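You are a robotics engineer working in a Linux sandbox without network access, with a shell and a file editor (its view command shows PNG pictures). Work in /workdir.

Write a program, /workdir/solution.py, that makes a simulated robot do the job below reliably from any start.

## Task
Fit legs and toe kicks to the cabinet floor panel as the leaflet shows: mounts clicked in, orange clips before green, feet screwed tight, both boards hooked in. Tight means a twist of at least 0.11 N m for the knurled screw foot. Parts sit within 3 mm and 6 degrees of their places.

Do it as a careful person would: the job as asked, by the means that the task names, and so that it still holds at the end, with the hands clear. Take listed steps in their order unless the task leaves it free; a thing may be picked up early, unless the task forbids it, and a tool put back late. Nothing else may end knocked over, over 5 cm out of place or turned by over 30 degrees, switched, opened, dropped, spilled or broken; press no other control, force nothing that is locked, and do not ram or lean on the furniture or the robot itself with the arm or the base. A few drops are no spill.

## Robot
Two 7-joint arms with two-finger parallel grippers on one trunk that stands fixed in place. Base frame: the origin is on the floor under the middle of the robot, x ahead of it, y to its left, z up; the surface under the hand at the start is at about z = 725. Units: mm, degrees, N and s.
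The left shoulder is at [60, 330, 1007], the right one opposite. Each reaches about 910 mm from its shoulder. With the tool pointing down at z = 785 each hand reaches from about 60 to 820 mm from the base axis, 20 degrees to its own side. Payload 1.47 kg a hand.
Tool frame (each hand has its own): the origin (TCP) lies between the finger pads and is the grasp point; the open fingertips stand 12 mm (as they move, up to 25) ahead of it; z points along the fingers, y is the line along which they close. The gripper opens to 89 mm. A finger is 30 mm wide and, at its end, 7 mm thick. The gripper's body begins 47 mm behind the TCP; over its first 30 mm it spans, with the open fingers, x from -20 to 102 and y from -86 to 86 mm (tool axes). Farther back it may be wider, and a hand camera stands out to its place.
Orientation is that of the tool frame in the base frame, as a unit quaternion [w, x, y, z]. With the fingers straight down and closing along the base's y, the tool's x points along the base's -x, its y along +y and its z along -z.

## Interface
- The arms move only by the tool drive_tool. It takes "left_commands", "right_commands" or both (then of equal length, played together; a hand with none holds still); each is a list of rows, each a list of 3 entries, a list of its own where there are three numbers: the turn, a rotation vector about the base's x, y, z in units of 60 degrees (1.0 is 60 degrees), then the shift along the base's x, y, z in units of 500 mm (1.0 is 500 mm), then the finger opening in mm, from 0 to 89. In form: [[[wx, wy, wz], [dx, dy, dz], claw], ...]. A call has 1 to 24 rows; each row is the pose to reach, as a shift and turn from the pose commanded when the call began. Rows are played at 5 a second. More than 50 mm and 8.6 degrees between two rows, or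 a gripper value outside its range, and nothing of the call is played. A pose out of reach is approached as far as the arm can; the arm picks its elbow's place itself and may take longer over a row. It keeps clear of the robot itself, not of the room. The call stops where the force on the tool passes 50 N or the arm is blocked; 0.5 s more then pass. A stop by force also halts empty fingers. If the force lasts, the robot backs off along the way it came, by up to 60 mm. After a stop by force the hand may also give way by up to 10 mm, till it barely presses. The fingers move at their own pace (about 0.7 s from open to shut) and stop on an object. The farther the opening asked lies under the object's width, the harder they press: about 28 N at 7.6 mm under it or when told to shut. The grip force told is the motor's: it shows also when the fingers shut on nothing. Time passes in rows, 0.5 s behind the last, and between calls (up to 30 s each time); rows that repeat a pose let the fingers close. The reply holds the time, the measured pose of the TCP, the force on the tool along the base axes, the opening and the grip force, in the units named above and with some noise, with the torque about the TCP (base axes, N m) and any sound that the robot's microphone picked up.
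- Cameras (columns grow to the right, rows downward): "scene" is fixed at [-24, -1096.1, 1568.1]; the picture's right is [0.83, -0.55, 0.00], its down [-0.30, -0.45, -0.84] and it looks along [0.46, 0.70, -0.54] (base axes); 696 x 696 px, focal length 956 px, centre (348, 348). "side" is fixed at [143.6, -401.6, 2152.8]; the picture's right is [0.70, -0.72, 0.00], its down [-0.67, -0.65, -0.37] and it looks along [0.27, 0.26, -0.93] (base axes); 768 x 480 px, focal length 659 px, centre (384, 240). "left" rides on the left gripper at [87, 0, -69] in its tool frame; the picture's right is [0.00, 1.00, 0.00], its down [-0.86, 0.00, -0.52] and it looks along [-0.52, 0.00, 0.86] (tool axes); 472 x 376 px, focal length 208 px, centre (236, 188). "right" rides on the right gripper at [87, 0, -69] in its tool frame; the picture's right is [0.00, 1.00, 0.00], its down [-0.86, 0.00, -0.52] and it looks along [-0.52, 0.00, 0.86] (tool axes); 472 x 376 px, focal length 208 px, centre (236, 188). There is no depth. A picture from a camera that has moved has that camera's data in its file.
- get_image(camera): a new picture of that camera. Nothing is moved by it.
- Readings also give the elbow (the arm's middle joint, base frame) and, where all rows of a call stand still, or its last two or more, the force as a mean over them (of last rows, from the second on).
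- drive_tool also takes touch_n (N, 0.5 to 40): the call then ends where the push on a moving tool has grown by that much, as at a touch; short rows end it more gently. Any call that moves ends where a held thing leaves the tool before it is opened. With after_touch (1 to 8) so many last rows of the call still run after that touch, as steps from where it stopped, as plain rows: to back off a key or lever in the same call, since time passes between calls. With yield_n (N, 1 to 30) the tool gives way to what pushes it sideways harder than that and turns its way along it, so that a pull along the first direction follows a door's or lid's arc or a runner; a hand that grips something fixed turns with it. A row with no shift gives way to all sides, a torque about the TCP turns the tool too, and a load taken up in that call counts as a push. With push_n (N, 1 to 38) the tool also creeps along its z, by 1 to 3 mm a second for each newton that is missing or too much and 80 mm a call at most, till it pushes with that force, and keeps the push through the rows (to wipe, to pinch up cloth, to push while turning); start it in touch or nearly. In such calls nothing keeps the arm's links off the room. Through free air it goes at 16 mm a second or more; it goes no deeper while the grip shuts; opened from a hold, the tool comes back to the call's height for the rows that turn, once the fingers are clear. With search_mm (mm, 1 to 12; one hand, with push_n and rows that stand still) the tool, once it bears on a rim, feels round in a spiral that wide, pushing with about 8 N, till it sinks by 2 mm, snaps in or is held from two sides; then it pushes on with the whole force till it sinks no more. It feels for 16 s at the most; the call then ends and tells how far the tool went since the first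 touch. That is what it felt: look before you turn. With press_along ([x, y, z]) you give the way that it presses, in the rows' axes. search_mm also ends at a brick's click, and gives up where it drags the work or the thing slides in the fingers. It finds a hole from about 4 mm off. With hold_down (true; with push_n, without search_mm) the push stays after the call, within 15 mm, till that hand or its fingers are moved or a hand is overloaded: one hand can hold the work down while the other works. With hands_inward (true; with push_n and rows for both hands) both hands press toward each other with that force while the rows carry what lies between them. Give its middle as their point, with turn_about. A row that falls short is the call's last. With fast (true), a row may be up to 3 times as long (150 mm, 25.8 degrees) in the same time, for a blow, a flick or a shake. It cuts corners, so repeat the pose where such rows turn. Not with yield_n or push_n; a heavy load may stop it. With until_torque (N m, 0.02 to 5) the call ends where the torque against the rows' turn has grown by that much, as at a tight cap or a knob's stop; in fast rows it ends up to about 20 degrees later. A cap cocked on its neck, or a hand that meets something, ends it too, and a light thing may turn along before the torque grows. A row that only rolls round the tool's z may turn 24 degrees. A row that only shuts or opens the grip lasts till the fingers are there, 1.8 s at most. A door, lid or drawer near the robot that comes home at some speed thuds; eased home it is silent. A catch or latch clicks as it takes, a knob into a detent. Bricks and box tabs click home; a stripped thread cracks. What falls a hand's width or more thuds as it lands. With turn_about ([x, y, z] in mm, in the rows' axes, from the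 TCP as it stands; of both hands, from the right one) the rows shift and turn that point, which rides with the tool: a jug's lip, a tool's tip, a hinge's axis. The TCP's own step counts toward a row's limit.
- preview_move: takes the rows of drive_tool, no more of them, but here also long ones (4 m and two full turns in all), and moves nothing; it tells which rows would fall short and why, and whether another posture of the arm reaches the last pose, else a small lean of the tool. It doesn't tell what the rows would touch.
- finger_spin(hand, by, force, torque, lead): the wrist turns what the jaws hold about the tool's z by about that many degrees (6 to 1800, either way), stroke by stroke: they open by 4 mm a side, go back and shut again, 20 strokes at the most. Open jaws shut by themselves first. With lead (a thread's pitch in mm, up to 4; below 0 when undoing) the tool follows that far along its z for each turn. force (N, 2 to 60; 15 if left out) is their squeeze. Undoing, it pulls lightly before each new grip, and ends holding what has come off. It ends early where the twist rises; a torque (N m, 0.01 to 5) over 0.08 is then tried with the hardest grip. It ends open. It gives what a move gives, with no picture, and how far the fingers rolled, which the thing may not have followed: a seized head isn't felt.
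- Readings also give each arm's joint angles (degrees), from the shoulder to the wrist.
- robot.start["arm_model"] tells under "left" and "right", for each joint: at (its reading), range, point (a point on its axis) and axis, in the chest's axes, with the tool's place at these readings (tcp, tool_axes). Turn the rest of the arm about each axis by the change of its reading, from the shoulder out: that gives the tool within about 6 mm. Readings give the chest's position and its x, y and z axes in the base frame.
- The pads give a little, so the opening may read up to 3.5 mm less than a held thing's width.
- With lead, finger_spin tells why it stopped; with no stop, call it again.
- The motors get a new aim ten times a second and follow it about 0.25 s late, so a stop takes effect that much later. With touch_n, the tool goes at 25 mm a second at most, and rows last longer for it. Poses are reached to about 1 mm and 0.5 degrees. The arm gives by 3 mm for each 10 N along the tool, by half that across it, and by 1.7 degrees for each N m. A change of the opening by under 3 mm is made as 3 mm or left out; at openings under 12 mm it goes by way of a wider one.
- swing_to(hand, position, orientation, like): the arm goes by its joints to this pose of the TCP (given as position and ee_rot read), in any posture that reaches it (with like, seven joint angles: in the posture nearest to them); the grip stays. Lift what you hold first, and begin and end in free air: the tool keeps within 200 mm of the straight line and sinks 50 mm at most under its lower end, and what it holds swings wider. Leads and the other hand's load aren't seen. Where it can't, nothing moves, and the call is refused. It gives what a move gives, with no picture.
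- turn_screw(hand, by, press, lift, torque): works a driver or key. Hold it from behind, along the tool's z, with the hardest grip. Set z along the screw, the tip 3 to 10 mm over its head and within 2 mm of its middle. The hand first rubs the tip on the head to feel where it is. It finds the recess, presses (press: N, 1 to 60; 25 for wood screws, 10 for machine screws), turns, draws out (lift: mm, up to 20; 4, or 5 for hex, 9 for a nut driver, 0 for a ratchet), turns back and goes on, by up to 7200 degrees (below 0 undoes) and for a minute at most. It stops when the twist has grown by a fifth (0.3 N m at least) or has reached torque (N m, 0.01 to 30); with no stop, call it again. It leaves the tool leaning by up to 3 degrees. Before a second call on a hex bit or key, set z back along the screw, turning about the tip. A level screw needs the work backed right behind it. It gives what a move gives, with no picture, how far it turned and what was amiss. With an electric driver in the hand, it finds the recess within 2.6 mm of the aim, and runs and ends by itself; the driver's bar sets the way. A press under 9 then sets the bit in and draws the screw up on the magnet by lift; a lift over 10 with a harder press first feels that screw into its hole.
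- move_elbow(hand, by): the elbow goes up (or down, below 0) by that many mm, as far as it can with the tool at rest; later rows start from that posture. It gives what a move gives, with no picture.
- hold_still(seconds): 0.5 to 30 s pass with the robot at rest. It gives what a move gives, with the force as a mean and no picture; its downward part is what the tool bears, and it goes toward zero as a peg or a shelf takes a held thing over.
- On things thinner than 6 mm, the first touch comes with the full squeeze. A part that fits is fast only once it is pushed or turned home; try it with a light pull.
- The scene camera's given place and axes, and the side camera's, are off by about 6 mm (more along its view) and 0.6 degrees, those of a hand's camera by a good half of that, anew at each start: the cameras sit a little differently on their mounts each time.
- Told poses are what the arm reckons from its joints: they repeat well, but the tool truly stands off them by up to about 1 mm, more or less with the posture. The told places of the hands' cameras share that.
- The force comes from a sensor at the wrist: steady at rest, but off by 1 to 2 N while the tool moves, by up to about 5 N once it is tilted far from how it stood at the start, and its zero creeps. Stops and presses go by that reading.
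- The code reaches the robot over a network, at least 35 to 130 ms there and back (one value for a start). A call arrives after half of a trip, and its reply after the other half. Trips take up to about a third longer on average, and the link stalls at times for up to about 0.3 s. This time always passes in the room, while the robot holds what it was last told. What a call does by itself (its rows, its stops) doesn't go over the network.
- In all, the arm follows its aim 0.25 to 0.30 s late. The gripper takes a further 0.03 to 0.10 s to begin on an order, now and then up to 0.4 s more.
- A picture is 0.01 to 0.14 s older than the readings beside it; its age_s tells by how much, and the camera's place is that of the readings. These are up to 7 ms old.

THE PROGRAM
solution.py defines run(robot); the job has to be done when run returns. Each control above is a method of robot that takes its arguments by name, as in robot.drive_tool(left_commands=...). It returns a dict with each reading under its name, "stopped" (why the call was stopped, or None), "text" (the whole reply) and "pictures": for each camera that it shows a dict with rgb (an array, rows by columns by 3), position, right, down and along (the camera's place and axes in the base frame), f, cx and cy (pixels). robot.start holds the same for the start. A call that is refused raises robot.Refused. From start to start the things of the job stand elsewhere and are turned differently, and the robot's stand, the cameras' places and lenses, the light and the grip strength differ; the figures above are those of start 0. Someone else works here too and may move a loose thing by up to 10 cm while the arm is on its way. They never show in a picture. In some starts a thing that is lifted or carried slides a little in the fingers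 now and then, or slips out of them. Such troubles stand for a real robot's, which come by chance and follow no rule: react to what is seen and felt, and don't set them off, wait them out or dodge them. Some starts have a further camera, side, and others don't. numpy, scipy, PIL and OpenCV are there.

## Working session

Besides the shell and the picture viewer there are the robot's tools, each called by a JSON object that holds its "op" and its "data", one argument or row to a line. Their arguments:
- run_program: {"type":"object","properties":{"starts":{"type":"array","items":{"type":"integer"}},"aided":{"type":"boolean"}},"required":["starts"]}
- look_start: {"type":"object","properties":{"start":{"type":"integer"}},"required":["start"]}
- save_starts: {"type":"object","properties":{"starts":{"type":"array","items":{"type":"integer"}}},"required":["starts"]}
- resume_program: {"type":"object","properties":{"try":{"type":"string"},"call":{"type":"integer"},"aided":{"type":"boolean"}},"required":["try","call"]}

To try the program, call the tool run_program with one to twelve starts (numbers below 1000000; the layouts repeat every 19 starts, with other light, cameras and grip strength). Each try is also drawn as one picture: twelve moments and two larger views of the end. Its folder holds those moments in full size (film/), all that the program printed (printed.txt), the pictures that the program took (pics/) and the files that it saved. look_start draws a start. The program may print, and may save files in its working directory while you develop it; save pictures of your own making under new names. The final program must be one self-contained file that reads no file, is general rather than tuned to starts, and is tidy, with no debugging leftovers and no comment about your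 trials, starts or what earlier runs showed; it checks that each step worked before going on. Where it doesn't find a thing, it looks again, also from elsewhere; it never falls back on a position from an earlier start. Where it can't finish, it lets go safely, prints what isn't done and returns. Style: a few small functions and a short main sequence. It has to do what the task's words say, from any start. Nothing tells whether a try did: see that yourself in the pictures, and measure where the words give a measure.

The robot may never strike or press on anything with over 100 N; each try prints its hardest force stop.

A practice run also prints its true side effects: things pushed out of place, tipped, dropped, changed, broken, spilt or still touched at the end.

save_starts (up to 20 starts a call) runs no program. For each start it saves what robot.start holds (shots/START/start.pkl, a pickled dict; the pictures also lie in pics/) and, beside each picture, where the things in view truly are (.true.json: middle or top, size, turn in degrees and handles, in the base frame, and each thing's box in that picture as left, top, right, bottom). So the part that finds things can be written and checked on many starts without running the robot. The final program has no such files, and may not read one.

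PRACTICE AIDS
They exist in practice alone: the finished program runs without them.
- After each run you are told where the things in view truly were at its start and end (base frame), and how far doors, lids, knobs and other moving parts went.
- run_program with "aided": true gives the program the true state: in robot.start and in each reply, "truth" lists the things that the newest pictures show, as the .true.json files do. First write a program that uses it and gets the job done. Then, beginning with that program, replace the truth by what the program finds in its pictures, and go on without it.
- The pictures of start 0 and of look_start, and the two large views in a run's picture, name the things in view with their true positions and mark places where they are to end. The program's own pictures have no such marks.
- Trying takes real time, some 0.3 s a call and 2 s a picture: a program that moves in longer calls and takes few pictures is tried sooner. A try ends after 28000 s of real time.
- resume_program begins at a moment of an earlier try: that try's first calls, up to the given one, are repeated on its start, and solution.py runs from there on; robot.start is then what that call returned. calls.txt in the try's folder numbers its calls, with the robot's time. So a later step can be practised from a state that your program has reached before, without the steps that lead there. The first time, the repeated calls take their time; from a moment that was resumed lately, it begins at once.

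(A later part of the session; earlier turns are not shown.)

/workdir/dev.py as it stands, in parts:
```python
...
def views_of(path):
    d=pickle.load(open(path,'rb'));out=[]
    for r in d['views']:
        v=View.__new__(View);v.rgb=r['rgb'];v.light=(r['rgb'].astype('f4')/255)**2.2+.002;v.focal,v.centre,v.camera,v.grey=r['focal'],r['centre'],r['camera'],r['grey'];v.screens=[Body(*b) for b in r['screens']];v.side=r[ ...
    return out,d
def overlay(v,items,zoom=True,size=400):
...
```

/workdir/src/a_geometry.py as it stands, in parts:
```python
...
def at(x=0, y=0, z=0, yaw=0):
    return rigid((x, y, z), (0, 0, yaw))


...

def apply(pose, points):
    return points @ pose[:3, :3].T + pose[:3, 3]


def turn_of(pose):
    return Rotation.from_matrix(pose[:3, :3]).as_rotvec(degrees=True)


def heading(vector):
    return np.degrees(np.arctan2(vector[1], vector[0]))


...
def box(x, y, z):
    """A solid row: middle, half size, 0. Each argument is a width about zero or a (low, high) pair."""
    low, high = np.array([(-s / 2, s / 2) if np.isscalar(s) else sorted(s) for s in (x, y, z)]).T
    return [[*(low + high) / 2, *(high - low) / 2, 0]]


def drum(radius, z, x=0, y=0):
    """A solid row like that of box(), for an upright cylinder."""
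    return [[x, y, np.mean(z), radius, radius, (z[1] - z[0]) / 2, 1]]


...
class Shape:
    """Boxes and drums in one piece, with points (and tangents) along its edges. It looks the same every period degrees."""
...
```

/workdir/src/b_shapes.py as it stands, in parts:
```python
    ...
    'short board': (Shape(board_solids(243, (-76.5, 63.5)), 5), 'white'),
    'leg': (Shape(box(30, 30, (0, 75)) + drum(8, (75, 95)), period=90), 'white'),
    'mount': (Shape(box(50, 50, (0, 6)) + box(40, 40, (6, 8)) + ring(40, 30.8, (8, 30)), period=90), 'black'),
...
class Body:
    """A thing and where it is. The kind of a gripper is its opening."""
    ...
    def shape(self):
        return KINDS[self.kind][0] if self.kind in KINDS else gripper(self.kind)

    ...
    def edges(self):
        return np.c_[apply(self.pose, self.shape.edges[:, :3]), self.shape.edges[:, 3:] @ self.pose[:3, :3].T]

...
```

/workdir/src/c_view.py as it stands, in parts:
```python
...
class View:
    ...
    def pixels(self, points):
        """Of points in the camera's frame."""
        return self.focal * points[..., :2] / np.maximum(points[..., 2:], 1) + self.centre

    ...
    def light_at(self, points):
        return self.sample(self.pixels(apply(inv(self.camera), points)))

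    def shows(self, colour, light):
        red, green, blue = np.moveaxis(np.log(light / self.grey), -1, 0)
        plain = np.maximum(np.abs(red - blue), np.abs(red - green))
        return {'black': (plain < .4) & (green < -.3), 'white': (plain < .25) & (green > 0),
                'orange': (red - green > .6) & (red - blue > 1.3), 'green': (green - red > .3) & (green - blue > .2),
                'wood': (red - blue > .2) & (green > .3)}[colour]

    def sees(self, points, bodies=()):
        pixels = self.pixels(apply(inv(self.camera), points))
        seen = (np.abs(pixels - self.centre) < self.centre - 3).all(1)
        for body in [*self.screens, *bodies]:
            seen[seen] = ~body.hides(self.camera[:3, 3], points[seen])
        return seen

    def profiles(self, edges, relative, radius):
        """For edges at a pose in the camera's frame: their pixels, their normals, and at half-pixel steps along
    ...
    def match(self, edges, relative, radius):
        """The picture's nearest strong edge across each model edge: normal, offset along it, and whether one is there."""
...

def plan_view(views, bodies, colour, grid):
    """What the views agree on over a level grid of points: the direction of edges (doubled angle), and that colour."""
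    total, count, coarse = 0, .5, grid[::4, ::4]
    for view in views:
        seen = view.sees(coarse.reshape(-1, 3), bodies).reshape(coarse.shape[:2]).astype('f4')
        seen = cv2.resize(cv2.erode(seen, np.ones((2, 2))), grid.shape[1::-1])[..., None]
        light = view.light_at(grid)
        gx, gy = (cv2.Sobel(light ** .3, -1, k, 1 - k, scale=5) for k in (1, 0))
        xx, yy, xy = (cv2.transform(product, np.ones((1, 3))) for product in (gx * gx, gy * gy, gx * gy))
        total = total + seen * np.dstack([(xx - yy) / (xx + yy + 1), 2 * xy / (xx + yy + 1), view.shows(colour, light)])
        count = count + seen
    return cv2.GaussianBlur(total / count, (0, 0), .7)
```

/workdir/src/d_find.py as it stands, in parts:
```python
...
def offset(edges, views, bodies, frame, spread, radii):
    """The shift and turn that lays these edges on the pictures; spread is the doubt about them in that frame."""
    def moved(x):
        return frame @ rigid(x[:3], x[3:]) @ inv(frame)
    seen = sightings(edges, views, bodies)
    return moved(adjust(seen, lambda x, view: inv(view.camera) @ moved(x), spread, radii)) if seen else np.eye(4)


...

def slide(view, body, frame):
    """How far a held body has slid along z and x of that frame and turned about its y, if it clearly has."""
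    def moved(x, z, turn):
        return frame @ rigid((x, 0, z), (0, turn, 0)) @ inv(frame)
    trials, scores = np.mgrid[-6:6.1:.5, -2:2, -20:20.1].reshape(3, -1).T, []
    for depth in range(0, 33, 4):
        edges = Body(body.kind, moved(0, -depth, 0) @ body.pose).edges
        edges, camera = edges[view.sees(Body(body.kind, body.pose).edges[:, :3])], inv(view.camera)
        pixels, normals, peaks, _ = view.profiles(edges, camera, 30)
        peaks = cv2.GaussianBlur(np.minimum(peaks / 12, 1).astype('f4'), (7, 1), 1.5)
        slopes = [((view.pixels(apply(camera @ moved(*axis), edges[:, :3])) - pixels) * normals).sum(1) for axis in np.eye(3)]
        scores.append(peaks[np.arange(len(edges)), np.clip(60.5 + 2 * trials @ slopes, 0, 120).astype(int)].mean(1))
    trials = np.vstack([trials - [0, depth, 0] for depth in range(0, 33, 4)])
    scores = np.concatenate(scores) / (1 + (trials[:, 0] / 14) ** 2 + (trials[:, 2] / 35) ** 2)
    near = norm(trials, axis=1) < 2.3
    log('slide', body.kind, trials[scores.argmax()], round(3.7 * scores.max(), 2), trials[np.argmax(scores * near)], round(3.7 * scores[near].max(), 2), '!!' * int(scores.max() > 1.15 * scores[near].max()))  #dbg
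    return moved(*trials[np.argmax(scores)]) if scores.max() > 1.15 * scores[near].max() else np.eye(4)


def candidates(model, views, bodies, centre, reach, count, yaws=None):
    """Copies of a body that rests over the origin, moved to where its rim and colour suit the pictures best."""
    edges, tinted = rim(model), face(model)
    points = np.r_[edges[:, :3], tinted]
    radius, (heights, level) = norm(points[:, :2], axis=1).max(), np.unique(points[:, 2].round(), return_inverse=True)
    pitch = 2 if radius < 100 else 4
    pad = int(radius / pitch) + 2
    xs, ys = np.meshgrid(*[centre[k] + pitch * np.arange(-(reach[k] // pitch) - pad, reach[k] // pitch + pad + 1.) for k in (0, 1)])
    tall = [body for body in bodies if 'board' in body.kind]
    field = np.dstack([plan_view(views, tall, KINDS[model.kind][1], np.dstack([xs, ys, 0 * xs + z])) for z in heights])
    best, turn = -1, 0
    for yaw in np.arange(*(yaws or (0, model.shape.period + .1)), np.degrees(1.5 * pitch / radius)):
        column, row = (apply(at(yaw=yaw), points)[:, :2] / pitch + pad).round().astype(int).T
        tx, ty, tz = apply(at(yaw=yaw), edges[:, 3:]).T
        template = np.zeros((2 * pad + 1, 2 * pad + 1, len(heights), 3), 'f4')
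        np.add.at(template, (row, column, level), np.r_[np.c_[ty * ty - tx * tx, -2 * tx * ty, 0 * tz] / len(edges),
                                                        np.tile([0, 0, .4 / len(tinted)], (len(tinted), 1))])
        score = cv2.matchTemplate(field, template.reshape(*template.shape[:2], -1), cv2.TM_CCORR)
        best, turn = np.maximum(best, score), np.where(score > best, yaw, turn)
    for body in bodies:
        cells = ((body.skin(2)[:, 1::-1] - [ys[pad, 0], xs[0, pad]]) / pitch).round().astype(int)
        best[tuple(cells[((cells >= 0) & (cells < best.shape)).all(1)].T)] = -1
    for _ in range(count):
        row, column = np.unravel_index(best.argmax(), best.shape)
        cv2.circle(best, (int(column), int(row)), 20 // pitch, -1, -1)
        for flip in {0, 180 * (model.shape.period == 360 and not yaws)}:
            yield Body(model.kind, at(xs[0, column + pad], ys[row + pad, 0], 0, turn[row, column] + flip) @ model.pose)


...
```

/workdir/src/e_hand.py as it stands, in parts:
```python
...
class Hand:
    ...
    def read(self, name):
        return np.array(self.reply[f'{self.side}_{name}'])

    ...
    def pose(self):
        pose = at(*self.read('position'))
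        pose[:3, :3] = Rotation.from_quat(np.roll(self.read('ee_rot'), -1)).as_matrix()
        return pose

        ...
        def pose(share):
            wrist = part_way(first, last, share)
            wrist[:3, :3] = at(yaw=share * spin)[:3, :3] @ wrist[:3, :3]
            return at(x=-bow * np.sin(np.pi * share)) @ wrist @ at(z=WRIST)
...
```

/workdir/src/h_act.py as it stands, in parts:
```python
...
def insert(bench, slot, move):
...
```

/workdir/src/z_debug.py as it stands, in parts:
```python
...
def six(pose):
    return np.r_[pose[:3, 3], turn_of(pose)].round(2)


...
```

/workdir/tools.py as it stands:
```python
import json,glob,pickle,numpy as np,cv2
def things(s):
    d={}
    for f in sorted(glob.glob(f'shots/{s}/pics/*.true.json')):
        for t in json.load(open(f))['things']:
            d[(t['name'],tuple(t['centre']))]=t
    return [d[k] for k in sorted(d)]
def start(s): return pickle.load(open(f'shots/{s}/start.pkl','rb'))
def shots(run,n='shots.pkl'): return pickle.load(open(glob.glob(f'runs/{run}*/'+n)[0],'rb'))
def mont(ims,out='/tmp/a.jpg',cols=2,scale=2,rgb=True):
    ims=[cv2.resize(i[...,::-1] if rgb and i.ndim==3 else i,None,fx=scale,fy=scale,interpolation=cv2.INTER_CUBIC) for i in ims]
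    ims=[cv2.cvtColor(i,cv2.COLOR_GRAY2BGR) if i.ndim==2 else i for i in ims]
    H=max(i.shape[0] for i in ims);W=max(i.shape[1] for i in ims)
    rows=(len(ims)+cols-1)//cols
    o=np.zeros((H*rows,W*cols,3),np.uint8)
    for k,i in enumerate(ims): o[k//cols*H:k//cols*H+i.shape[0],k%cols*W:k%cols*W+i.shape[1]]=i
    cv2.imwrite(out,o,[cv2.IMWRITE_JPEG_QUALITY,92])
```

```bash
cd /workdir; cat > /tmp/st.py <<'E'
from dev import *
sys.path.insert(0,'/workdir')
# held legs, first look after the carry: fit the body's edges, then the stud's circles
rows=[]
for f in sorted(glob.glob('runs/019_*/seat*.pkl')):
    V,d=views_of(f);v=V[0];p=v.screens[1]
    if p.kind!='leg': continue
    key=(f[5:16],d['slot'])
    if key in [r[0] for r in rows]: continue
    rows.append((key,v,d,f))
print(len(rows))
body=Shape(box(30,30,(0,75)),2)
out=[]
for key,v,d,f in rows:
    p=v.screens[1];frame=at(*d['pose'][:3,3],heading(d['pose'][:3,1])-90)
    e=np.c_[apply(p.pose,body.edges[:,:3]),body.edges[:,3:]@p.pose[:3,:3].T]
    sh=offset(e,[v],[],frame,(1,.7,.02,.1,.1,.2),(3,2,2));pose=sh@p.pose
    best=[]
    for r in np.arange(6,8.6,.2):
      for z in np.arange(91,97,.25):
        a=np.linspace(0,2*np.pi,40,endpoint=False);c=np.c_[r*np.cos(a),r*np.sin(a),z+0*a,-np.sin(a),np.cos(a),0*a]
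        px,n,peaks,bes=v.profiles(c,inv(v.camera)@pose,1)
        best.append((np.minimum(peaks[:,1:4].max(1),25).mean(),r,z))
    best.sort(reverse=True);print(key,six(inv(frame)@sh@frame)[:2],np.round(best[0],2),np.round(best[1],2))
E
cp /tmp/st.py t11.py; python3 t11.py
```

```text
17
('019_start77', 4) [-0.64 -0.21] [14.37  7.8  95.  ] [14.17  8.2  94.75]
('019_start77', 5) [ 0.21 -0.78] [22.8   7.8  93.75] [22.79  7.8  94.  ]
('019_start77', 6) [-0.26 -0.32] [23.06  7.6  94.5 ] [22.71  7.6  94.25]
('019_start77', 7) [-1.09 -0.05] [18.16  7.4  94.5 ] [16.23  7.4  94.  ]
('019_start79', 4) [-0.39  0.39] [13.98  8.   93.5 ] [13.91  7.4  93.5 ]
('019_start79', 5) [-0.09 -0.33] [19.73  7.8  94.  ] [18.45  8.   93.75]
('019_start79', 6) [-0.74  0.07] [10.87  6.6  91.75] [10.32  6.6  91.5 ]
('019_start79', 7) [-0.82  0.66] [14.52  7.2  96.75] [13.89  7.2  96.5 ]
('019_start80', 4) [ 0.21 -0.24] [18.63  7.8  94.5 ] [18.2  8.  94.5]
('019_start80', 5) [-0.51  0.33] [24.83  7.8  93.5 ] [24.38  7.8  93.75]
('019_start80', 6) [-0.96  0.42] [14.93  7.2  93.  ] [14.6  7.  93. ]
('019_start80', 7) [0.38 0.12] [24.53  7.8  94.5 ] [24.49  7.8  94.25]
('019_start83', 4) [ 1.2  -0.15] [13.57  8.4  92.5 ] [12.9  7.6 94.5]
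('019_start83', 5) [0.49 0.43] [17.24  7.6  93.25] [16.46  7.6  93.  ]
('019_start83', 6) [ 0.3  -0.15] [13.05  7.4  94.5 ] [12.96  7.6  94.5 ]
('019_start83', 7) [-0.41  0.13] [12.42  8.4  95.  ] [12.19  8.2  91.5 ]
('019_start84', 4) [ 0.32 -0.03] [14.68  8.2  94.5 ] [13.48  8.2  94.75]
```

```bash
cd /workdir; cp -r src /workdir/src_019; python3 - <<'E'
import re
p='src/b_shapes.py';s=open(p).read()
s=s.replace("drum(8, (75, 95))","drum(7.8, (75, 94.4))")
open(p,'w').write(s)
p='src/c_view.py';s=open(p).read()
old=s[s.index("def plan_view"):]
new='''def grain(light):
    """The direction of a picture's edges (doubled angle), each counting up to one."""
    gx, gy = (cv2.Sobel(light ** .3, -1, k, 1 - k, scale=5) for k in (1, 0))
    xx, yy, xy = (cv2.transform(product, np.ones((1, 3))) for product in (gx * gx, gy * gy, gx * gy))
    return np.dstack([xx - yy, 2 * xy]) / (xx + yy + 1)[..., None]


def grain_of(tangents):
    """What grain() gives for edges that run that way."""
    return np.stack([tangents[..., 1] ** 2 - tangents[..., 0] ** 2, -2 * tangents[..., 0] * tangents[..., 1]], -1)


def plan_view(views, bodies, colour, grid):
    """What the views agree on over a level grid of points: the grain, and that colour."""
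    total, count, coarse = 0, .5, grid[::4, ::4]
    for view in views:
        seen = view.sees(coarse.reshape(-1, 3), bodies).reshape(coarse.shape[:2]).astype('f4')
        seen = cv2.resize(cv2.erode(seen, np.ones((2, 2))), grid.shape[1::-1])[..., None]
        light = view.light_at(grid)
        total, count = total + seen * np.dstack([grain(light), view.shows(colour, light)]), count + seen
    return cv2.GaussianBlur(total / count, (0, 0), .7)
'''
s=s.replace(old,new);open(p,'w').write(s)
E
cat > t12.py <<'E'
from dev import *
def hits(view,body):
    edges=body.edges;edges=edges[view.sees(edges[:,:3],[body])]
    normals,places,found=view.match(edges,inv(view.camera),2)
    px=view.pixels(apply(inv(view.camera),edges[:,:3]))
    ok=found&(np.abs((px*normals).sum(1)-places)<.9)
    across=np.abs(normals[:,1])>.7
    return np.array([ok[across].sum()/(3+across.sum()),ok[~across].sum()/(3+(~across).sum())])
def slides(view,body,frame,deep):
    edges=body.edges;edges=edges[view.sees(edges[:,:3],[body])]
    reach=norm(body.shape.high-body.shape.low)/2
    trials=np.array(list(itertools.product((-2,0,2),np.arange(-deep,2),np.arange(-25,26)*50/reach)))
    moves=np.tile(np.eye(4),(len(trials),1,1));moves[:,:3,:3]=Rotation.from_rotvec(trials[:,2:]*[0,1,0],degrees=True).as_matrix();moves[:,[0,2],3]=trials[:,:2]
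    moves=frame@moves@inv(frame)
    rel=inv(view.camera)@moves
    a,b=(view.pixels(np.einsum('tij,pj->tpi',rel[:,:3,:3],p)+rel[:,None,:3,3]) for p in (edges[:,:3],edges[:,:3]+edges[:,3:]))
    t=(b-a)/norm(b-a,axis=2,keepdims=True)
    field=cv2.GaussianBlur(grain(view.light),(0,0),.7)
    sc=(cv2.remap(field,a.astype('f4'),None,cv2.INTER_LINEAR)*grain_of(t)).sum(2).mean(1)
    return trials,moves,sc
if __name__=='__main__':
  seen=set();ims=[]
  for f in sorted(glob.glob('runs/019_*/seat*.pkl')):
    V,d=views_of(f);v=V[0];p=v.screens.pop()
    key=(f[10:16],d['slot'],p.kind)
    if key in seen: continue
    seen.add(key)
    tip=apply(d['pose'],np.array([0,0,10.]));frame=at(*tip,heading(d['pose'][:3,1])-90)
    t0=time.time();tr,mv,sc=slides(v,p,frame,30);t1=time.time()-t0
    res=[]
    for k in range(4):
        i=sc.argmax();b=Body(p.kind,mv[i]@p.pose);s0=sc[i];sc[norm((tr-tr[i])*[.5,1,.5],axis=1)<3]=-1
        b.pose=offset(b.edges,[v],[b],frame,(1,.7,1,.2,1,.3),(3,2,2))@b.pose
        res.append((hits(v,b).round(2),six(inv(frame)@b.pose@inv(p.pose)@frame)[[0,2,4]].round(1),round(s0,2),b))
    b=Body(p.kind,offset(p.edges,[v],[p],frame,(2,.7,.05,.2,.3,.3),(3,2,2))@p.pose)
    best=max(res,key=lambda r:r[0].mean())
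    print(key[0][-2:],f[-8:-4],key[2][:5],'still',hits(v,b).round(2),'| first',*res[0][:3],'| best',*(best[:3] if best is not res[0] else '='))
E
python3 t12.py
```

```text
77 0077 mount still [0.53 0.61] | first [0.85 0.9 ] [ 1.6 -2.4 -1.1] 0.59 | best =
77 0106 mount still [0.64 0.84] | first [0.91 0.7 ] [ 1.1 -1.1 -1.1] 0.47 | best =
77 0135 mount still [0.51 0.65] | first [0.8  0.88] [ 2.5 -1.6 -0.6] 0.45 | best =
77 0183 mount still [0.78 0.8 ] | first [0.92 0.84] [ 0.  -1.9 -0.1] 0.62 | best =
77 0212 leg still [0.25 0.35] | first [0.57 0.72] [ 2.6 -4.1 -0.2] 0.42 | best [0.8 0.5] [ 0.1  1.1 -0.7] 0.41
77 0238 leg still [0.83 0.61] | first [0.89 0.86] [ 0.7 -1.3  0.4] 0.45 | best =
77 0274 leg still [0.69 0.47] | first [0.75 0.87] [ 1.4 -3.   1.1] 0.57 | best [0.86 0.83] [ 0.8 -1.7  0.6] 0.5
77 0307 leg still [0.74 0.66] | first [0.76 0.71] [-0.9 -4.7  0.2] 0.5 | best [0.91 0.82] [-1.1 -3.3  0.4] 0.47
77 0335 orang still [0.89 0.8 ] | first [0.97 0.65] [ 1.1 -1.8 -1. ] 0.6 | best [0.92 0.8 ] [ 0.2 -0.8 -0.4] 0.55
77 0362 orang still [0.89 0.74] | first [0.87 0.83] [ 0.7 -1.9 -1. ] 0.58 | best [0.91 0.84] [ 0.1 -1.1 -0.5] 0.53
77 0389 green still [0.81 0.81] | first [0.91 0.76] [ 2.2 -0.8 -1. ] 0.56 | best =
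77 0416 green still [0.87 0.89] | first [0.89 0.87] [-0.   0.1 -0.4] 0.56 | best =
77 0443 foot still [0.68 0.68] | first [0.7  0.42] [ 0.7 -0.6 -2.4] 0.4 | best [0.72 0.57] [-0.2  0.4 -2.5] 0.3
78 0077 mount still [0.62 0.61] | first [0.74 0.84] [ 0.1 -1.8 -1. ] 0.62 | best [0.78 0.9 ] [ 0.4 -2.4 -0.4] 0.48
79 0076 mount still [0.44 0.41] | first [0.76 0.82] [ 1.6 -7.3 -0.3] 0.57 | best =
79 0170 mount still [0.67 0.48] | first [0.92 0.86] [ 0.4 -3.6  1.2] 0.63 | best [0.94 0.88] [ 0.6 -4.   1.1] 0.58
79 0229 mount still [0.45 0.67] | first [0.74 0.79] [ 2.  -2.1 -0.1] 0.47 | best =
79 0279 mount still [0.45 0.67] | first [0.64 0.88] [ 2.2 -1.8 -0.5] 0.64 | best =
79 0308 leg still [0.59 0.45] | first [0.71 0.8 ] [ 2.3 -4.2  0.1] 0.66 | best =
79 0339 leg still [0.75 0.66] | first [0.84 0.82] [ 0.4 -1.3  0.3] 0.62 | best =
79 0377 leg still [0.44 0.53] | first [0.68 0.85] [ 2.1 -5.4  0.9] 0.42 | best =
79 0409 leg still [0.61 0.55] | first [0.81 0.75] [-0.7 -2.6  0.9] 0.59 | best =
79 0437 orang still [0.97 0.86] | first [0.94 0.87] [ 0.9 -0.5 -0.3] 0.68 | best =
79 0464 orang still [0.79 0.82] | first [0.91 0.92] [ 0.7 -1.1 -0.5] 0.68 | best =
79 0491 green still [0.8  0.83] | first [0.91 0.79] [ 0.9 -0.8 -1. ] 0.67 | best =
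79 0518 green still [0.85 0.82] | first [0.96 0.81] [ 1.4 -0.7 -1.3] 0.66 | best =
79 0544 foot still [0.47 0.82] | first [0.72 0.53] [ 2.  -0.2  2.1] 0.5 | best [0.77 0.72] [ 0.7 -0.9 -2.3] 0.5
80 0076 mount still [0.53 0.6 ] | first [0.86 0.8 ] [ 1.8 -1.9 -0.9] 0.57 | best =
80 0103 mount still [0.39 0.76] | first [0.64 0.81] [ 0.3  0.3 -3.5] 0.61 | best [0.92 0.75] [ 1.6 -2.  -0.9] 0.6
80 0186 mount still [0.72 0.71] | first [0.88 0.85] [-0.3 -1.6  0.1] 0.54 | best [0.92 0.82] [-0.  -2.2 -0.2] 0.46
80 0215 mount still [0.55 0.84] | first [0.82 0.84] [ 0.2 -1.6 -1.4] 0.56 | best [0.87 0.84] [ 0.6 -2.2 -1.6] 0.49
80 0242 leg still [0.49 0.6 ] | first [0.63 0.86] [ 2.5 -3.4  0.3] 0.62 | best =
80 0268 leg still [0.73 0.55] | first [0.81 0.89] [ 0.2 -1.5  0.1] 0.59 | best =
80 0316 leg still [0.7  0.65] | first [0.57 0.85] [ 2.3 -6.5  0.7] 0.45 | best [0.85 0.78] [ 1.1 -3.2  0.6] 0.44
80 0344 leg still [0.84 0.73] | first [0.65 0.82] [ 1.2 -1.2  0.3] 0.58 | best [0.81 0.72] [ 0.6 -0.4 -0. ] 0.56
80 0375 orang still [0.53 0.66] | first [0.89 0.97] [ 1.8 -2.5  3.9] 0.66 | best =
80 0411 orang still [0.83 0.77] | first [0.91 0.72] [ 0.  -0.7 -1.9] 0.65 | best =
80 0439 green still [0.43 0.6 ] | first [0.57 0.74] [ 3.7 -1.7 13. ] 0.41 | best [0.72 0.83] [ 4.4 -3.5 12. ] 0.36
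80 0638 green still [0.76 0.53] | first [0.93 0.69] [ 1.2 -1.7 -0.4] 0.61 | best =
80 0665 foot still [0.38 0.61] | first [0.72 0.53] [ 1.2 -2.  -2.5] 0.48 | best [0.72 0.63] [ 2.3 -1.1  2.2] 0.46
81 0079 mount still [0.46 0.74] | first [0.91 0.88] [ 2.6 -1.2  0.2] 0.54 | best =
81 0108 mount still [0.55 0.72] | first [0.68 0.72] [-0.2  0.3 -3.3] 0.5 | best [0.91 0.71] [ 1.2 -2.1 -0.5] 0.49
81 0137 mount still [0.48 0.71] | first [0.71 0.78] [ 2.  -1.7  0.1] 0.51 | best =
82 0076 mount still [0.42 0.57] | first [0.89 0.89] [ 1.6 -1.7 -0.6] 0.58 | best =
83 0077 mount still [0.66 0.58] | first [0.92 0.72] [ 2.2 -2.2 -0.8] 0.57 | best =
83 0131 mount still [0.51 0.68] | first [0.86 0.71] [ 0.9  0.5 -4.8] 0.48 | best [0.86 0.8 ] [ 1.7 -2.4 -0.1] 0.46
83 0214 mount still [0.41 0.62] | first [0.76 0.77] [ 1.8 -2.   0.1] 0.53 | best =
83 0241 mount still [0.54 0.69] | first [0.94 0.74] [ 1.  -1.9 -1. ] 0.53 | best [0.94 0.82] [ 0.7 -1.4 -1.1] 0.48
83 0268 leg still [0.66 0.81] | first [0.63 0.81] [ 2.  -1.6 -0.5] 0.62 | best =
83 0304 leg still [0.68 0.38] | first [0.84 0.86] [ 1.7 -3.2  0.6] 0.69 | best =
83 0330 leg still [0.61 0.77] | first [0.76 0.44] [-0.5  0.9 -0.9] 0.56 | best [0.63 0.64] [ 2.  -2.7 -0.1] 0.49
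83 0356 leg still [0.87 0.43] | first [0.81 0.31] [  2.   -8.2 -10. ] 0.64 | best [0.8  0.38] [  1.9  -1.4 -10.4] 0.62
83 0384 orang still [0.94 0.9 ] | first [0.93 0.9 ] [ 0.9 -0.1  0.1] 0.66 | best =
83 0411 orang still [0.82 0.81] | first [0.89 0.82] [-0.2 -0.6 -0.7] 0.62 | best =
83 0438 green still [0.85 0.87] | first [0.83 0.84] [ 1.1 -2.2 -1.8] 0.56 | best [0.86 0.86] [ 0.8 -0.4 -0.4] 0.55
83 0465 green still [0.68 0.79] | first [0.87 0.79] [ 0.5 -1.  -0.8] 0.54 | best =
83 0491 foot still [0.55 0.69] | first [0.53 0.45] [ -0.8  -5.2 -21.2] 0.55 | best [0.74 0.71] [ 0.  -0.2 -1.6] 0.54
84 0079 mount still [0.67 0.48] | first [0.92 0.74] [ 2.7 -2.1 -0.5] 0.37 | best =
84 0113 mount still [0.75 0.73] | first [0.93 0.88] [ 1.1 -1.6 -0.6] 0.57 | best =
84 0142 mount still [0.56 0.54] | first [0.73 0.49] [ 2.6 -0.6  5.1] 0.35 | best =
84 0169 mount still [0.48 0.61] | first [0.76 0.74] [ 1.2 -1.8 -0.1] 0.5 | best [0.84 0.8 ] [ 0.7 -1.3  0.2] 0.41
84 0196 leg still [0.41 0.35] | first [0.82 0.83] [ 2.3 -1.7  0.5] 0.48 | best =
```

```bash
cd /workdir; python3 - <<'E'
p='src/a_geometry.py';s=open(p).read()
s=s.replace('''def turn_of(pose):''','''def carried(pose, edges):
    """Like apply(), for rows of a point and a tangent."""
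    return np.c_[apply(pose, edges[:, :3]), edges[:, 3:] @ pose[:3, :3].T]


def turn_of(pose):''')
s=s.replace('''def apply(pose, points):
    return points @ pose[:3, :3].T + pose[:3, 3]
''','''def apply(pose, points):
    """The points as moved by a pose, or by each of a stack of poses."""
    if pose.ndim > 2:
        return points @ pose[:, :3, :3].transpose(0, 2, 1) + pose[:, None, :3, 3]
    return points @ pose[:3, :3].T + pose[:3, 3]
''')
open(p,'w').write(s)
p='src/b_shapes.py';s=open(p).read()
s=s.replace("return np.c_[apply(self.pose, self.shape.edges[:, :3]), self.shape.edges[:, 3:] @ self.pose[:3, :3].T]","return carried(self.pose, self.shape.edges)")
open(p,'w').write(s)
p='src/d_find.py';s=open(p).read()
old=s[s.index("def slide("):s.index("def candidates")]
new='''def traced(edges, view):
    """Those of these edges that the picture shows, laid exactly on it."""
    edges = carried(inv(view.camera), edges[view.sees(edges[:, :3])])
    normals, places, found = view.match(edges, np.eye(4), 2)
    edges[:, :2] += normals * ((places - (view.pixels(edges[:, :3]) * normals).sum(1)) * edges[:, 2] / view.focal)[:, None]
    return carried(view.camera, edges[found])


def slide(view, edges, frame, depth):
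    """How a held part with these edges has slid down, by up to depth, and turned about y of that frame."""
    radius = norm(edges[:, :3] - frame[:3, 3], axis=1).max()
    x, z, turn = np.mgrid[-4:5:2, -int(depth):3, -25:26].reshape(3, -1) * [[1], [1], [50 / radius]]
    moves = np.tile(np.eye(4), (len(x), 1, 1))
    moves[:, :3, :3], moves[:, 0, 3], moves[:, 2, 3] = Rotation.from_euler('y', turn[:, None], degrees=True).as_matrix(), x, z
    likely = np.abs(x) < 1 + np.abs(turn) / 3
    moves, odds = frame @ moves[likely] @ inv(frame), (1 - np.abs(turn) / 150 - .07 * (np.hypot(z, turn) > 0))[likely]
    pixels, ahead = (view.pixels(apply(inv(view.camera) @ moves, edges[:, :3] + k * edges[:, 3:])) for k in (0, 1))
    seen = cv2.remap(cv2.GaussianBlur(grain(view.light), (0, 0), .7), pixels.astype('f4'), None, cv2.INTER_LINEAR)
    scores = (seen * grain_of((ahead - pixels) / norm(ahead - pixels, axis=2, keepdims=True))).sum(2).mean(1)
    log('slide', six(inv(frame) @ moves[np.argmax(scores * odds)] @ frame)[[0, 2, 4]], scores[np.argmax(scores * odds)].round(2), scores[odds.argmax()].round(2), '!!' * int(odds.argmax() != np.argmax(scores * odds)))  #dbg
    return moves[np.argmax(scores * odds)]


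'''
s=s.replace(old,new);open(p,'w').write(s)
E
cat > t13.py <<'E'
from dev import *
L=[]
def log(*a): L.append(a)
import dev;dev.log=log
for fn in (slide,): fn.__globals__['log']=log
S={}
for f in sorted(glob.glob('runs/019_*/seat*.pkl')):
    V,d=views_of(f);v=V[0];p=v.screens[1]
    key=(f[14:16],d['slot'])
    if key not in S: S[key]=(f,v,d,p)
slid={('79',0),('79',1),('79',4),('79',6),('80',6),('80',8),('80',10)}
def frame_of(d): return at(*apply(d['pose'],np.array([0,0,12.])),heading(d['pose'][:3,1])-90)
def still(v,d,p): return offset(p.edges,[v],[],frame_of(d),(2,.7,.05,.2,.3,.3),(3,2,2))@p.pose
for key,(f,v,d,p) in S.items():
    out=[]
    for k2,(f2,v2,d2,p2) in S.items():
        if k2==key or k2 in slid or p2.kind[-4:]!=p.kind[-4:]: continue
        rel=inv(d['held'])@d2['held']
        ax=lambda dd:dd['held'][:3,2]
        if norm(ax(d)-ax(d2))>.03 or norm(d['held'][:3,3]-d2['held'][:3,3])>1 or (p.kind[-4:]=='clip' and norm(turn_of(rel))>5): continue
        if k2[0]!=key[0] and key not in slid and p.kind!='foot' and 'clip' not in p.kind: continue
        p2b=Body(p2.kind,still(v2,d2,p2));v2.screens[1]=p2b
        marks=carried(inv(d2['pose']@d2['held'])@p2.pose@inv(p2b.pose)@d2['pose']@d2['held']@inv(d2['pose']),traced(p2b.edges,v2));v2.screens[1]=p2
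        marks=carried(d2['held'],carried(inv(d2['pose']@d2['held']),carried(p2.pose@inv(p2b.pose),traced(p2b.edges,v2))))  # tool frame, nominal pose
        now=p.pose if key in slid else still(v,d,p)
        e=carried(now@inv(p.pose)@d['pose'],marks)
        t0=time.time();m=slide(v,e,frame_of(d),25);t1=time.time()-t0
        a=L[-1];out.append(f"{a[1].round().astype(int) if a[4] else ''}{a[2]:.2f}/{a[3]:.2f}" if a[4] else f"{a[2]:.2f}")
        if len(out)>3: break
    print(key,p.kind[:5],'SLID'*(key in slid),*out)
print(t1)
E
python3 t13.py
```

```text
('77', 0) mount 
('77', 1) mount 
('77', 2) mount 
('77', 3) mount 
('77', 4) leg 
('77', 5) leg  0.62
('77', 6) leg  0.57
('77', 7) leg 
('77', 8) orang  0.67 0.66 0.66
('77', 9) orang  0.66 0.63 0.64
('77', 10) green  0.71 0.70
('77', 11) green  0.56
('77', 12) foot  0.38 0.40
('78', 0) mount 
('79', 0) mount SLID [ 0 -6  0]0.53/0.23 [ 0 -5  0]0.55/0.23 [ 0 -6  0]0.58/0.28 [ 0 -5  0]0.58/0.25
('79', 1) mount SLID [ 0 -3  1]0.61/0.46 [ 0 -3  1]0.66/0.43
('79', 2) mount 
('79', 3) mount 
('79', 4) leg SLID [ 0 -1  0]0.55/0.42 [ 0 -1  0]0.55/0.20 [ 0 -1  0]0.52/0.21
('79', 5) leg 
('79', 6) leg SLID [ 0 -3  0]0.51/0.30
('79', 7) leg 
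('79', 8) orang  0.71 0.71 0.71
('79', 9) orang  0.74
('79', 10) green  0.64 0.68
('79', 11) green  0.67 0.71
('79', 12) foot  0.51 0.57
('80', 0) mount  [ 0  2 -2]0.56/0.46
('80', 1) mount  [ 0 -1  0]0.60/0.49
('80', 2) mount  0.53
('80', 3) mount  0.51
('80', 4) leg 
('80', 5) leg  0.59
('80', 6) leg SLID [ 0 -2  0]0.54/0.42
('80', 7) leg  0.62
('80', 8) orang SLID [ 2 -3  4]0.69/0.42 [ 2 -3  3]0.65/0.42 [ 2 -3  3]0.67/0.40 [ 2 -3  3]0.67/0.40
('80', 9) orang 
('80', 10) green SLID [ 4 -3 12]0.55/0.31 [ 4 -3 13]0.55/0.27
('80', 11) green  0.58
('80', 12) foot  0.42 0.48
('81', 0) mount  [ 0  1 -1]0.59/0.54 0.60
('81', 1) mount  [ 0  1 -4]0.59/0.47 [ 0 -1  0]0.60/0.46
('81', 2) mount  0.47 [ 0  2 -1]0.47/0.37
('82', 0) mount 
('83', 0) mount  0.52 0.56
('83', 1) mount  [ 2  0 -4]0.52/0.42 0.49
('83', 2) mount  0.43 0.48
('83', 3) mount 
('83', 4) leg  0.62
('83', 5) leg 
('83', 6) leg  0.52
('83', 7) leg 
('83', 8) orang  0.74 0.74 0.73
('83', 9) orang 
('83', 10) green  0.66
('83', 11) green 
('83', 12) foot 
('84', 0) mount  0.49
('84', 1) mount  0.62
('84', 2) mount  0.43
('84', 3) mount  0.52
('84', 4) leg 
0.2315669059753418
```

```bash
cd /workdir; cat > t14.py <<'E'
from dev import *
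ims=[]
for f in ['019_start77/seat0077','019_start80/seat0103','019_start81/seat0108','019_start84/seat0079']:
    V,d=views_of(f'runs/{f}.pkl');v=V[0];p=v.screens[1]
    fr=at(*apply(d['pose'],np.array([0,0,12.])),heading(d['pose'][:3,1])-90)
    p.pose=offset(p.edges,[v],[],fr,(2,.7,.05,.2,.3,.3),(3,2,2))@p.pose
    e=p.edges;v.rgb=(255*(v.rgb/255.)**.7).astype('u1')
    ims.append(overlay(v,[(e[v.sees(e[:,:3])],(0,255,0))],size=600))
mont(ims,cols=2,scale=1)
E
python3 t14.py
```

```text
(no output)
```

View /tmp/a.jpg

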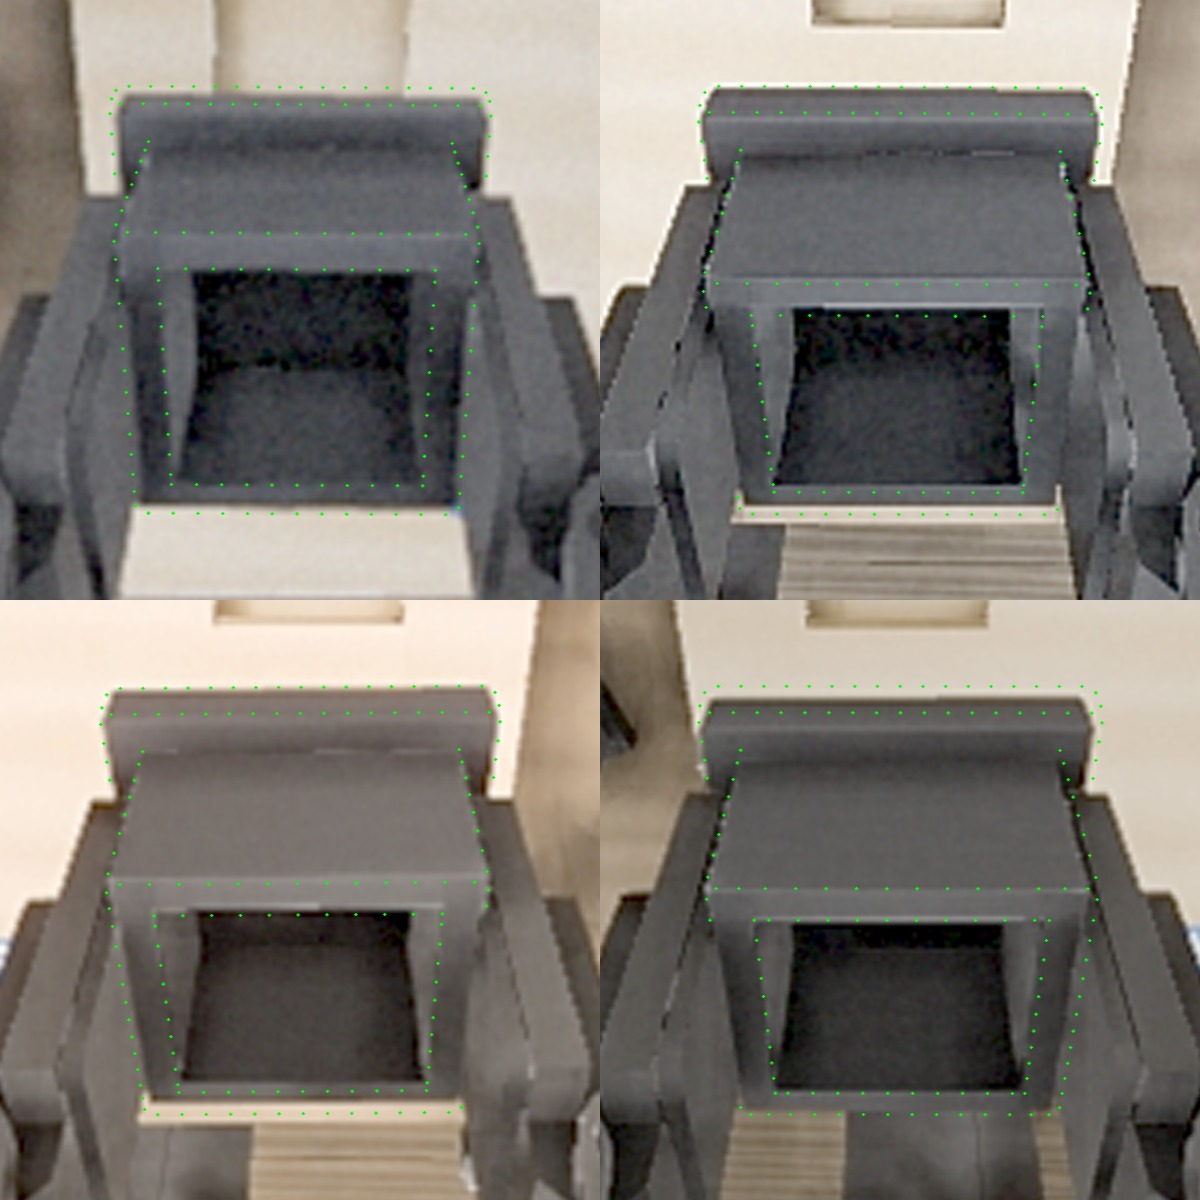

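```bash
cd /workdir; cat > /tmp/pz.py <<'E'
import re,glob,numpy as np
for f in sorted(glob.glob('runs/019_*/log.txt')):
    side=None;R={}
    for l in open(f):
        m=re.search(r'\. ([lr]) ',l)
        if m and 'swing' not in l: side=m.group(1)
        m=re.search(r'panel \[(.*)\]',l)
        if m and 'find' not in l and 'body' not in l: R.setdefault(side,[]).append([float(x) for x in m.group(1).split()])
        if 'calibrate' in l: cal=l.split('calibrate')[1][:75]
    print(f[14:16],*[f"{k} n{len(v)} {np.mean(v,0)[2:5].round(2)} sd{np.std(v,0)[2:5].round(2)}" for k,v in R.items()]);print('    ',cal)
E
python3 /tmp/pz.py
```

```text
77 l n12 [-0.4   0.03  0.19] sd[0.36 0.11 0.1 ] r n31 [-0.22 -0.03  0.22] sd[0.31 0.07 0.14]
      [ 1.07 -1.67 -4.01  0.1   0.12 -0.24 -4.83 -0.99  1.76 -0.03 -0.28  0.17  
78 l n3 [-0.02  0.08  0.21] sd[0.14 0.06 0.05]
      [ 3.93  0.57 -0.66 -0.07 -0.06  0.57 -0.76  2.15  2.56 -0.22 -0.07 -0.07 -
79 r n38 [-0.38  0.06  0.11] sd[0.22 0.08 0.09] l n18 [-0.37  0.06  0.14] sd[0.19 0.18 0.15]
      [-1.07 -1.3  -0.79 -0.1   0.03  0.13 -2.56 -0.93  8.93 -0.2  -0.1  -0.39  
80 r n57 [-0.5  -0.    0.21] sd[0.6  0.22 0.2 ] l n9 [-0.25 -0.04  0.1 ] sd[0.14 0.06 0.08]
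      [ 3.52  3.43  6.75 -0.01 -0.14  0.09  1.49 -2.21  6.11 -0.49  0.43 -0.41 -
81 l n6 [-0.26 -0.01  0.08] sd[0.13 0.08 0.12] r n3 [-0.06 -0.01  0.01] sd[0.02 0.05 0.05]
      [-0.91 -1.4  -5.6   0.15 -0.27 -0.01  3.2  -3.66  3.26  0.31  0.03  0.18  
82 r n2 [-0.94  0.08  0.02] sd[0.02 0.   0.  ]
      [-0.69 -0.14  3.8  -0.14  0.14 -0.3   0.38  0.35  2.63 -0.1  -0.09  0.09 -
83 l n33 [-0.69 -0.05  0.08] sd[0.46 0.22 0.19] r n18 [-0.66  0.03  0.13] sd[0.43 0.19 0.17]
      [-0.05  1.18  3.38  0.06  0.03 -0.12 -2.8  -1.77  0.79  0.08 -0.16 -0.52  
84 l n13 [-1.06 -0.06  0.11] sd[0.2  0.07 0.07] r n3 [-0.57  0.04  0.07] sd[0.24 0.01 0.02]
      [-1.55 -3.04 11.02  0.31  0.    0.07  3.06  0.67  3.69 -0.2   0.01 -0.05 -
```

```bash
cd /workdir; for s in 80 83; do grep "STROKE" runs/019_start$s/log.txt | sed -n '9,11p' | tr '\n' ';'; done; echo; python3 -c "
from tools import *
a=start(0)['arm_model']['right'];print(np.round(a['range']));print(np.round(a['point']));print(np.round(a['axis'],2))"; cat mock.py; grep -h "push_n" runs/019_start77/log.txt | sed "s/ q \[[^]]*\]//; s/  */ /g; s/{.*}//" | head -5
```

```text
 728 1127.7 STROKE 232 95.0 -0.11; 732 1135.2 STROKE 8 95.0 -0.2; 736 1139.7 STROKE 8 95.0 -0.089; 554  891.6 STROKE 232 95.0 -0.17; 558  898.8 STROKE 8 95.0 -0.15; 562  903.2 STROKE 8 95.0 -0.1;
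[[-175.  175.]
 [-116.  118.]
 [-175.  175.]
 [  -3.  181.]
 [-175.  175.]
 [ -95.  178.]
 [-175.  175.]]
[[  60. -330.    0.]
 [  60. -330.    0.]
 [   3. -396.  280.]
 [  43. -366.  295.]
 [ 319. -149.  300.]
 [ 319. -149.  300.]
 [ 378. -101.  204.]]
[[ 0.    0.    1.  ]
 [-0.76  0.65  0.  ]
 [-0.19 -0.23  0.95]
 [-0.62  0.78  0.06]
 [ 0.76  0.62 -0.2 ]
 [-0.63  0.78  0.  ]
 [ 0.    0.   -1.  ]]
from dev import *
import traceback
class Mock:
    """Ideal arms, blank pictures; checks the row limits."""
    Refused=type('Refused',(Exception,),{})
    def __init__(s):
        s.start=start(0);s.cmd={};s.open={'left':88,'right':88};s.twist=0;s.turned=0;s.n=0;s.t=0;s.width=40
    def reply(s,**k):
        s.n+=1;r=dict(stopped=None,text='',time_s=s.t,pictures={})
        for h,P in s.cmd.items():
            r.update({h+'_position':list(P[:3,3]),h+'_ee_rot':list(np.roll(Rotation.from_matrix(P[:3,:3]).as_quat(),1)),h+'_opening':s.open[h],h+'_wrist_force':[0,0,0.],h+'_wrist_torque':[0,0,s.twist if s.open[h]<50 else 0.],h+'_joint angles':[0.]*7,h+'_grip_force':28})
        return r|k
    def hold_still(s,seconds): s.t+=seconds+.5;return s.reply()
    def preview_move(s,**k):
        rows=next(iter(k.values()));assert 1<=len(rows)<=24,len(rows);json.dumps(k);return s.reply()
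    def swing_to(s,hand,position,orientation,like):
        P=at(*position);P[:3,:3]=Rotation.from_quat(np.roll(orientation,-1)).as_matrix();s.cmd[hand]=P;s.t+=1;return s.reply()
    def get_image(s,camera):
        C=s.cmd[camera]@rigid((87,0,-69))@np.array([[0,-.857,-.515,0],[1,0,0,0],[0,-.515,.857,0],[0,0,0,1]])
        return s.reply(pictures={camera:dict(rgb=np.full((376,472,3),120,'u1'),position=C[:3,3],right=C[:3,0],down=C[:3,1],along=C[:3,2],f=208,cx=236,cy=188)})
    def drive_tool(s,**k):
        json.dumps(k);more={}
        for h in('left','right'):
            rows=k.get(h+'_commands')
            if not rows: continue
            assert len(rows)<=24;f=3 if k.get('fast') else 1;w0=np.zeros(3);d0=np.zeros(3);P0=s.cmd[h]
            for w,d,o in rows:
                w,d=np.array(w)*60,np.array(d)*500
                assert norm(d-d0)<=50*f and norm(w-w0)<=8.6*f and 0<=o<=89,(norm(d-d0),norm(w-w0),o)
                w0,d0=w,d
            P=rigid(turn=w)@P0;P[:3,3]=P0[:3,3]+d;s.t+=.2*len(rows)+.7
            if 'touch_n' in k and sys._getframe(3).f_code.co_name=='set_down': P[2,3]+=12*(len(rows)<24 or P[2,3]<770)
            s.cmd[h]=P;s.open[h]=o if o>0 else s.width
            if 'push_n' in k: more['heard']='snap'
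            if 'until_torque' in k:
                s.turned+=norm(w);s.twist=0
                if s.turned>2160: s.turned=0;s.twist=.18;more['stopped']='torque'
        return s.reply(**more)
def go(run):
    R=Mock();b=Bench(R);load_state(b,pickle.load(open(sorted(glob.glob(run+'/state*'))[0],'rb')))
    for h in b.hands: R.cmd[h.side]=h.aim.copy()
    for h in b.hands: h.rest()
    o=[run[-2:],'L%d'%(int(run.split('start')[1])%19),str([k for k in KINDS if b.missing(k)] or '')]
    def lg(*a):
        if a[0]=='MOVE': R.width=a[6];o.append(f'{a[4][0].upper()}{a[5]}'+('>' if a[7] is None else '')+(f'({a[8]:.0f})' if a[8]>6 else ''))
        if a[0]=='SWEEP': R.width=49;o.append(f'[{a[1][0]}{a[2]}:{a[3]}]')
        if a[0]=='MISHAP': o.append(f'!{a[1]}')
    import dev;G=dev.__dict__;G['evidence']=evidence;G['log']=lg;G['resurvey']=lambda *a:None
    try:
        for slot in SLOTS: fill(b,slot)
        for h in b.hands: h.park()
    except Exception: o.append(traceback.format_exc()[-300:])
    print(*o,R.n,round(R.t))
ev=evidence
def evidence(*a): ev(*a);return np.ones(3)
def print_(*a):pass
for r in sys.argv[1:]: go(r)
 84 153.8 . l 12  [658.7 -59.6 772.2] F [-0.5 0.1 24.7] T [ 0.07 0.03 -0.03] o 40.1 snap
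 113 204.7 . r 12  [ 659.7 -239.8 769.5] F [-0.9 0.3 25. ] T [-0.07 0.16 0.02] o 40.1 snap
 142 249.6 . l 12  [523.6 -60. 772. ] F [-2.6 1.4 26.1] T [ 0.12 0.11 -0.03] o 40.1 snap
 190 330.5 . l 12  [ 521. -234.4 773.4] F [-0.8 0.5 24.3] T [ 0.04 0.01 -0.07] o 40.1 snap
```

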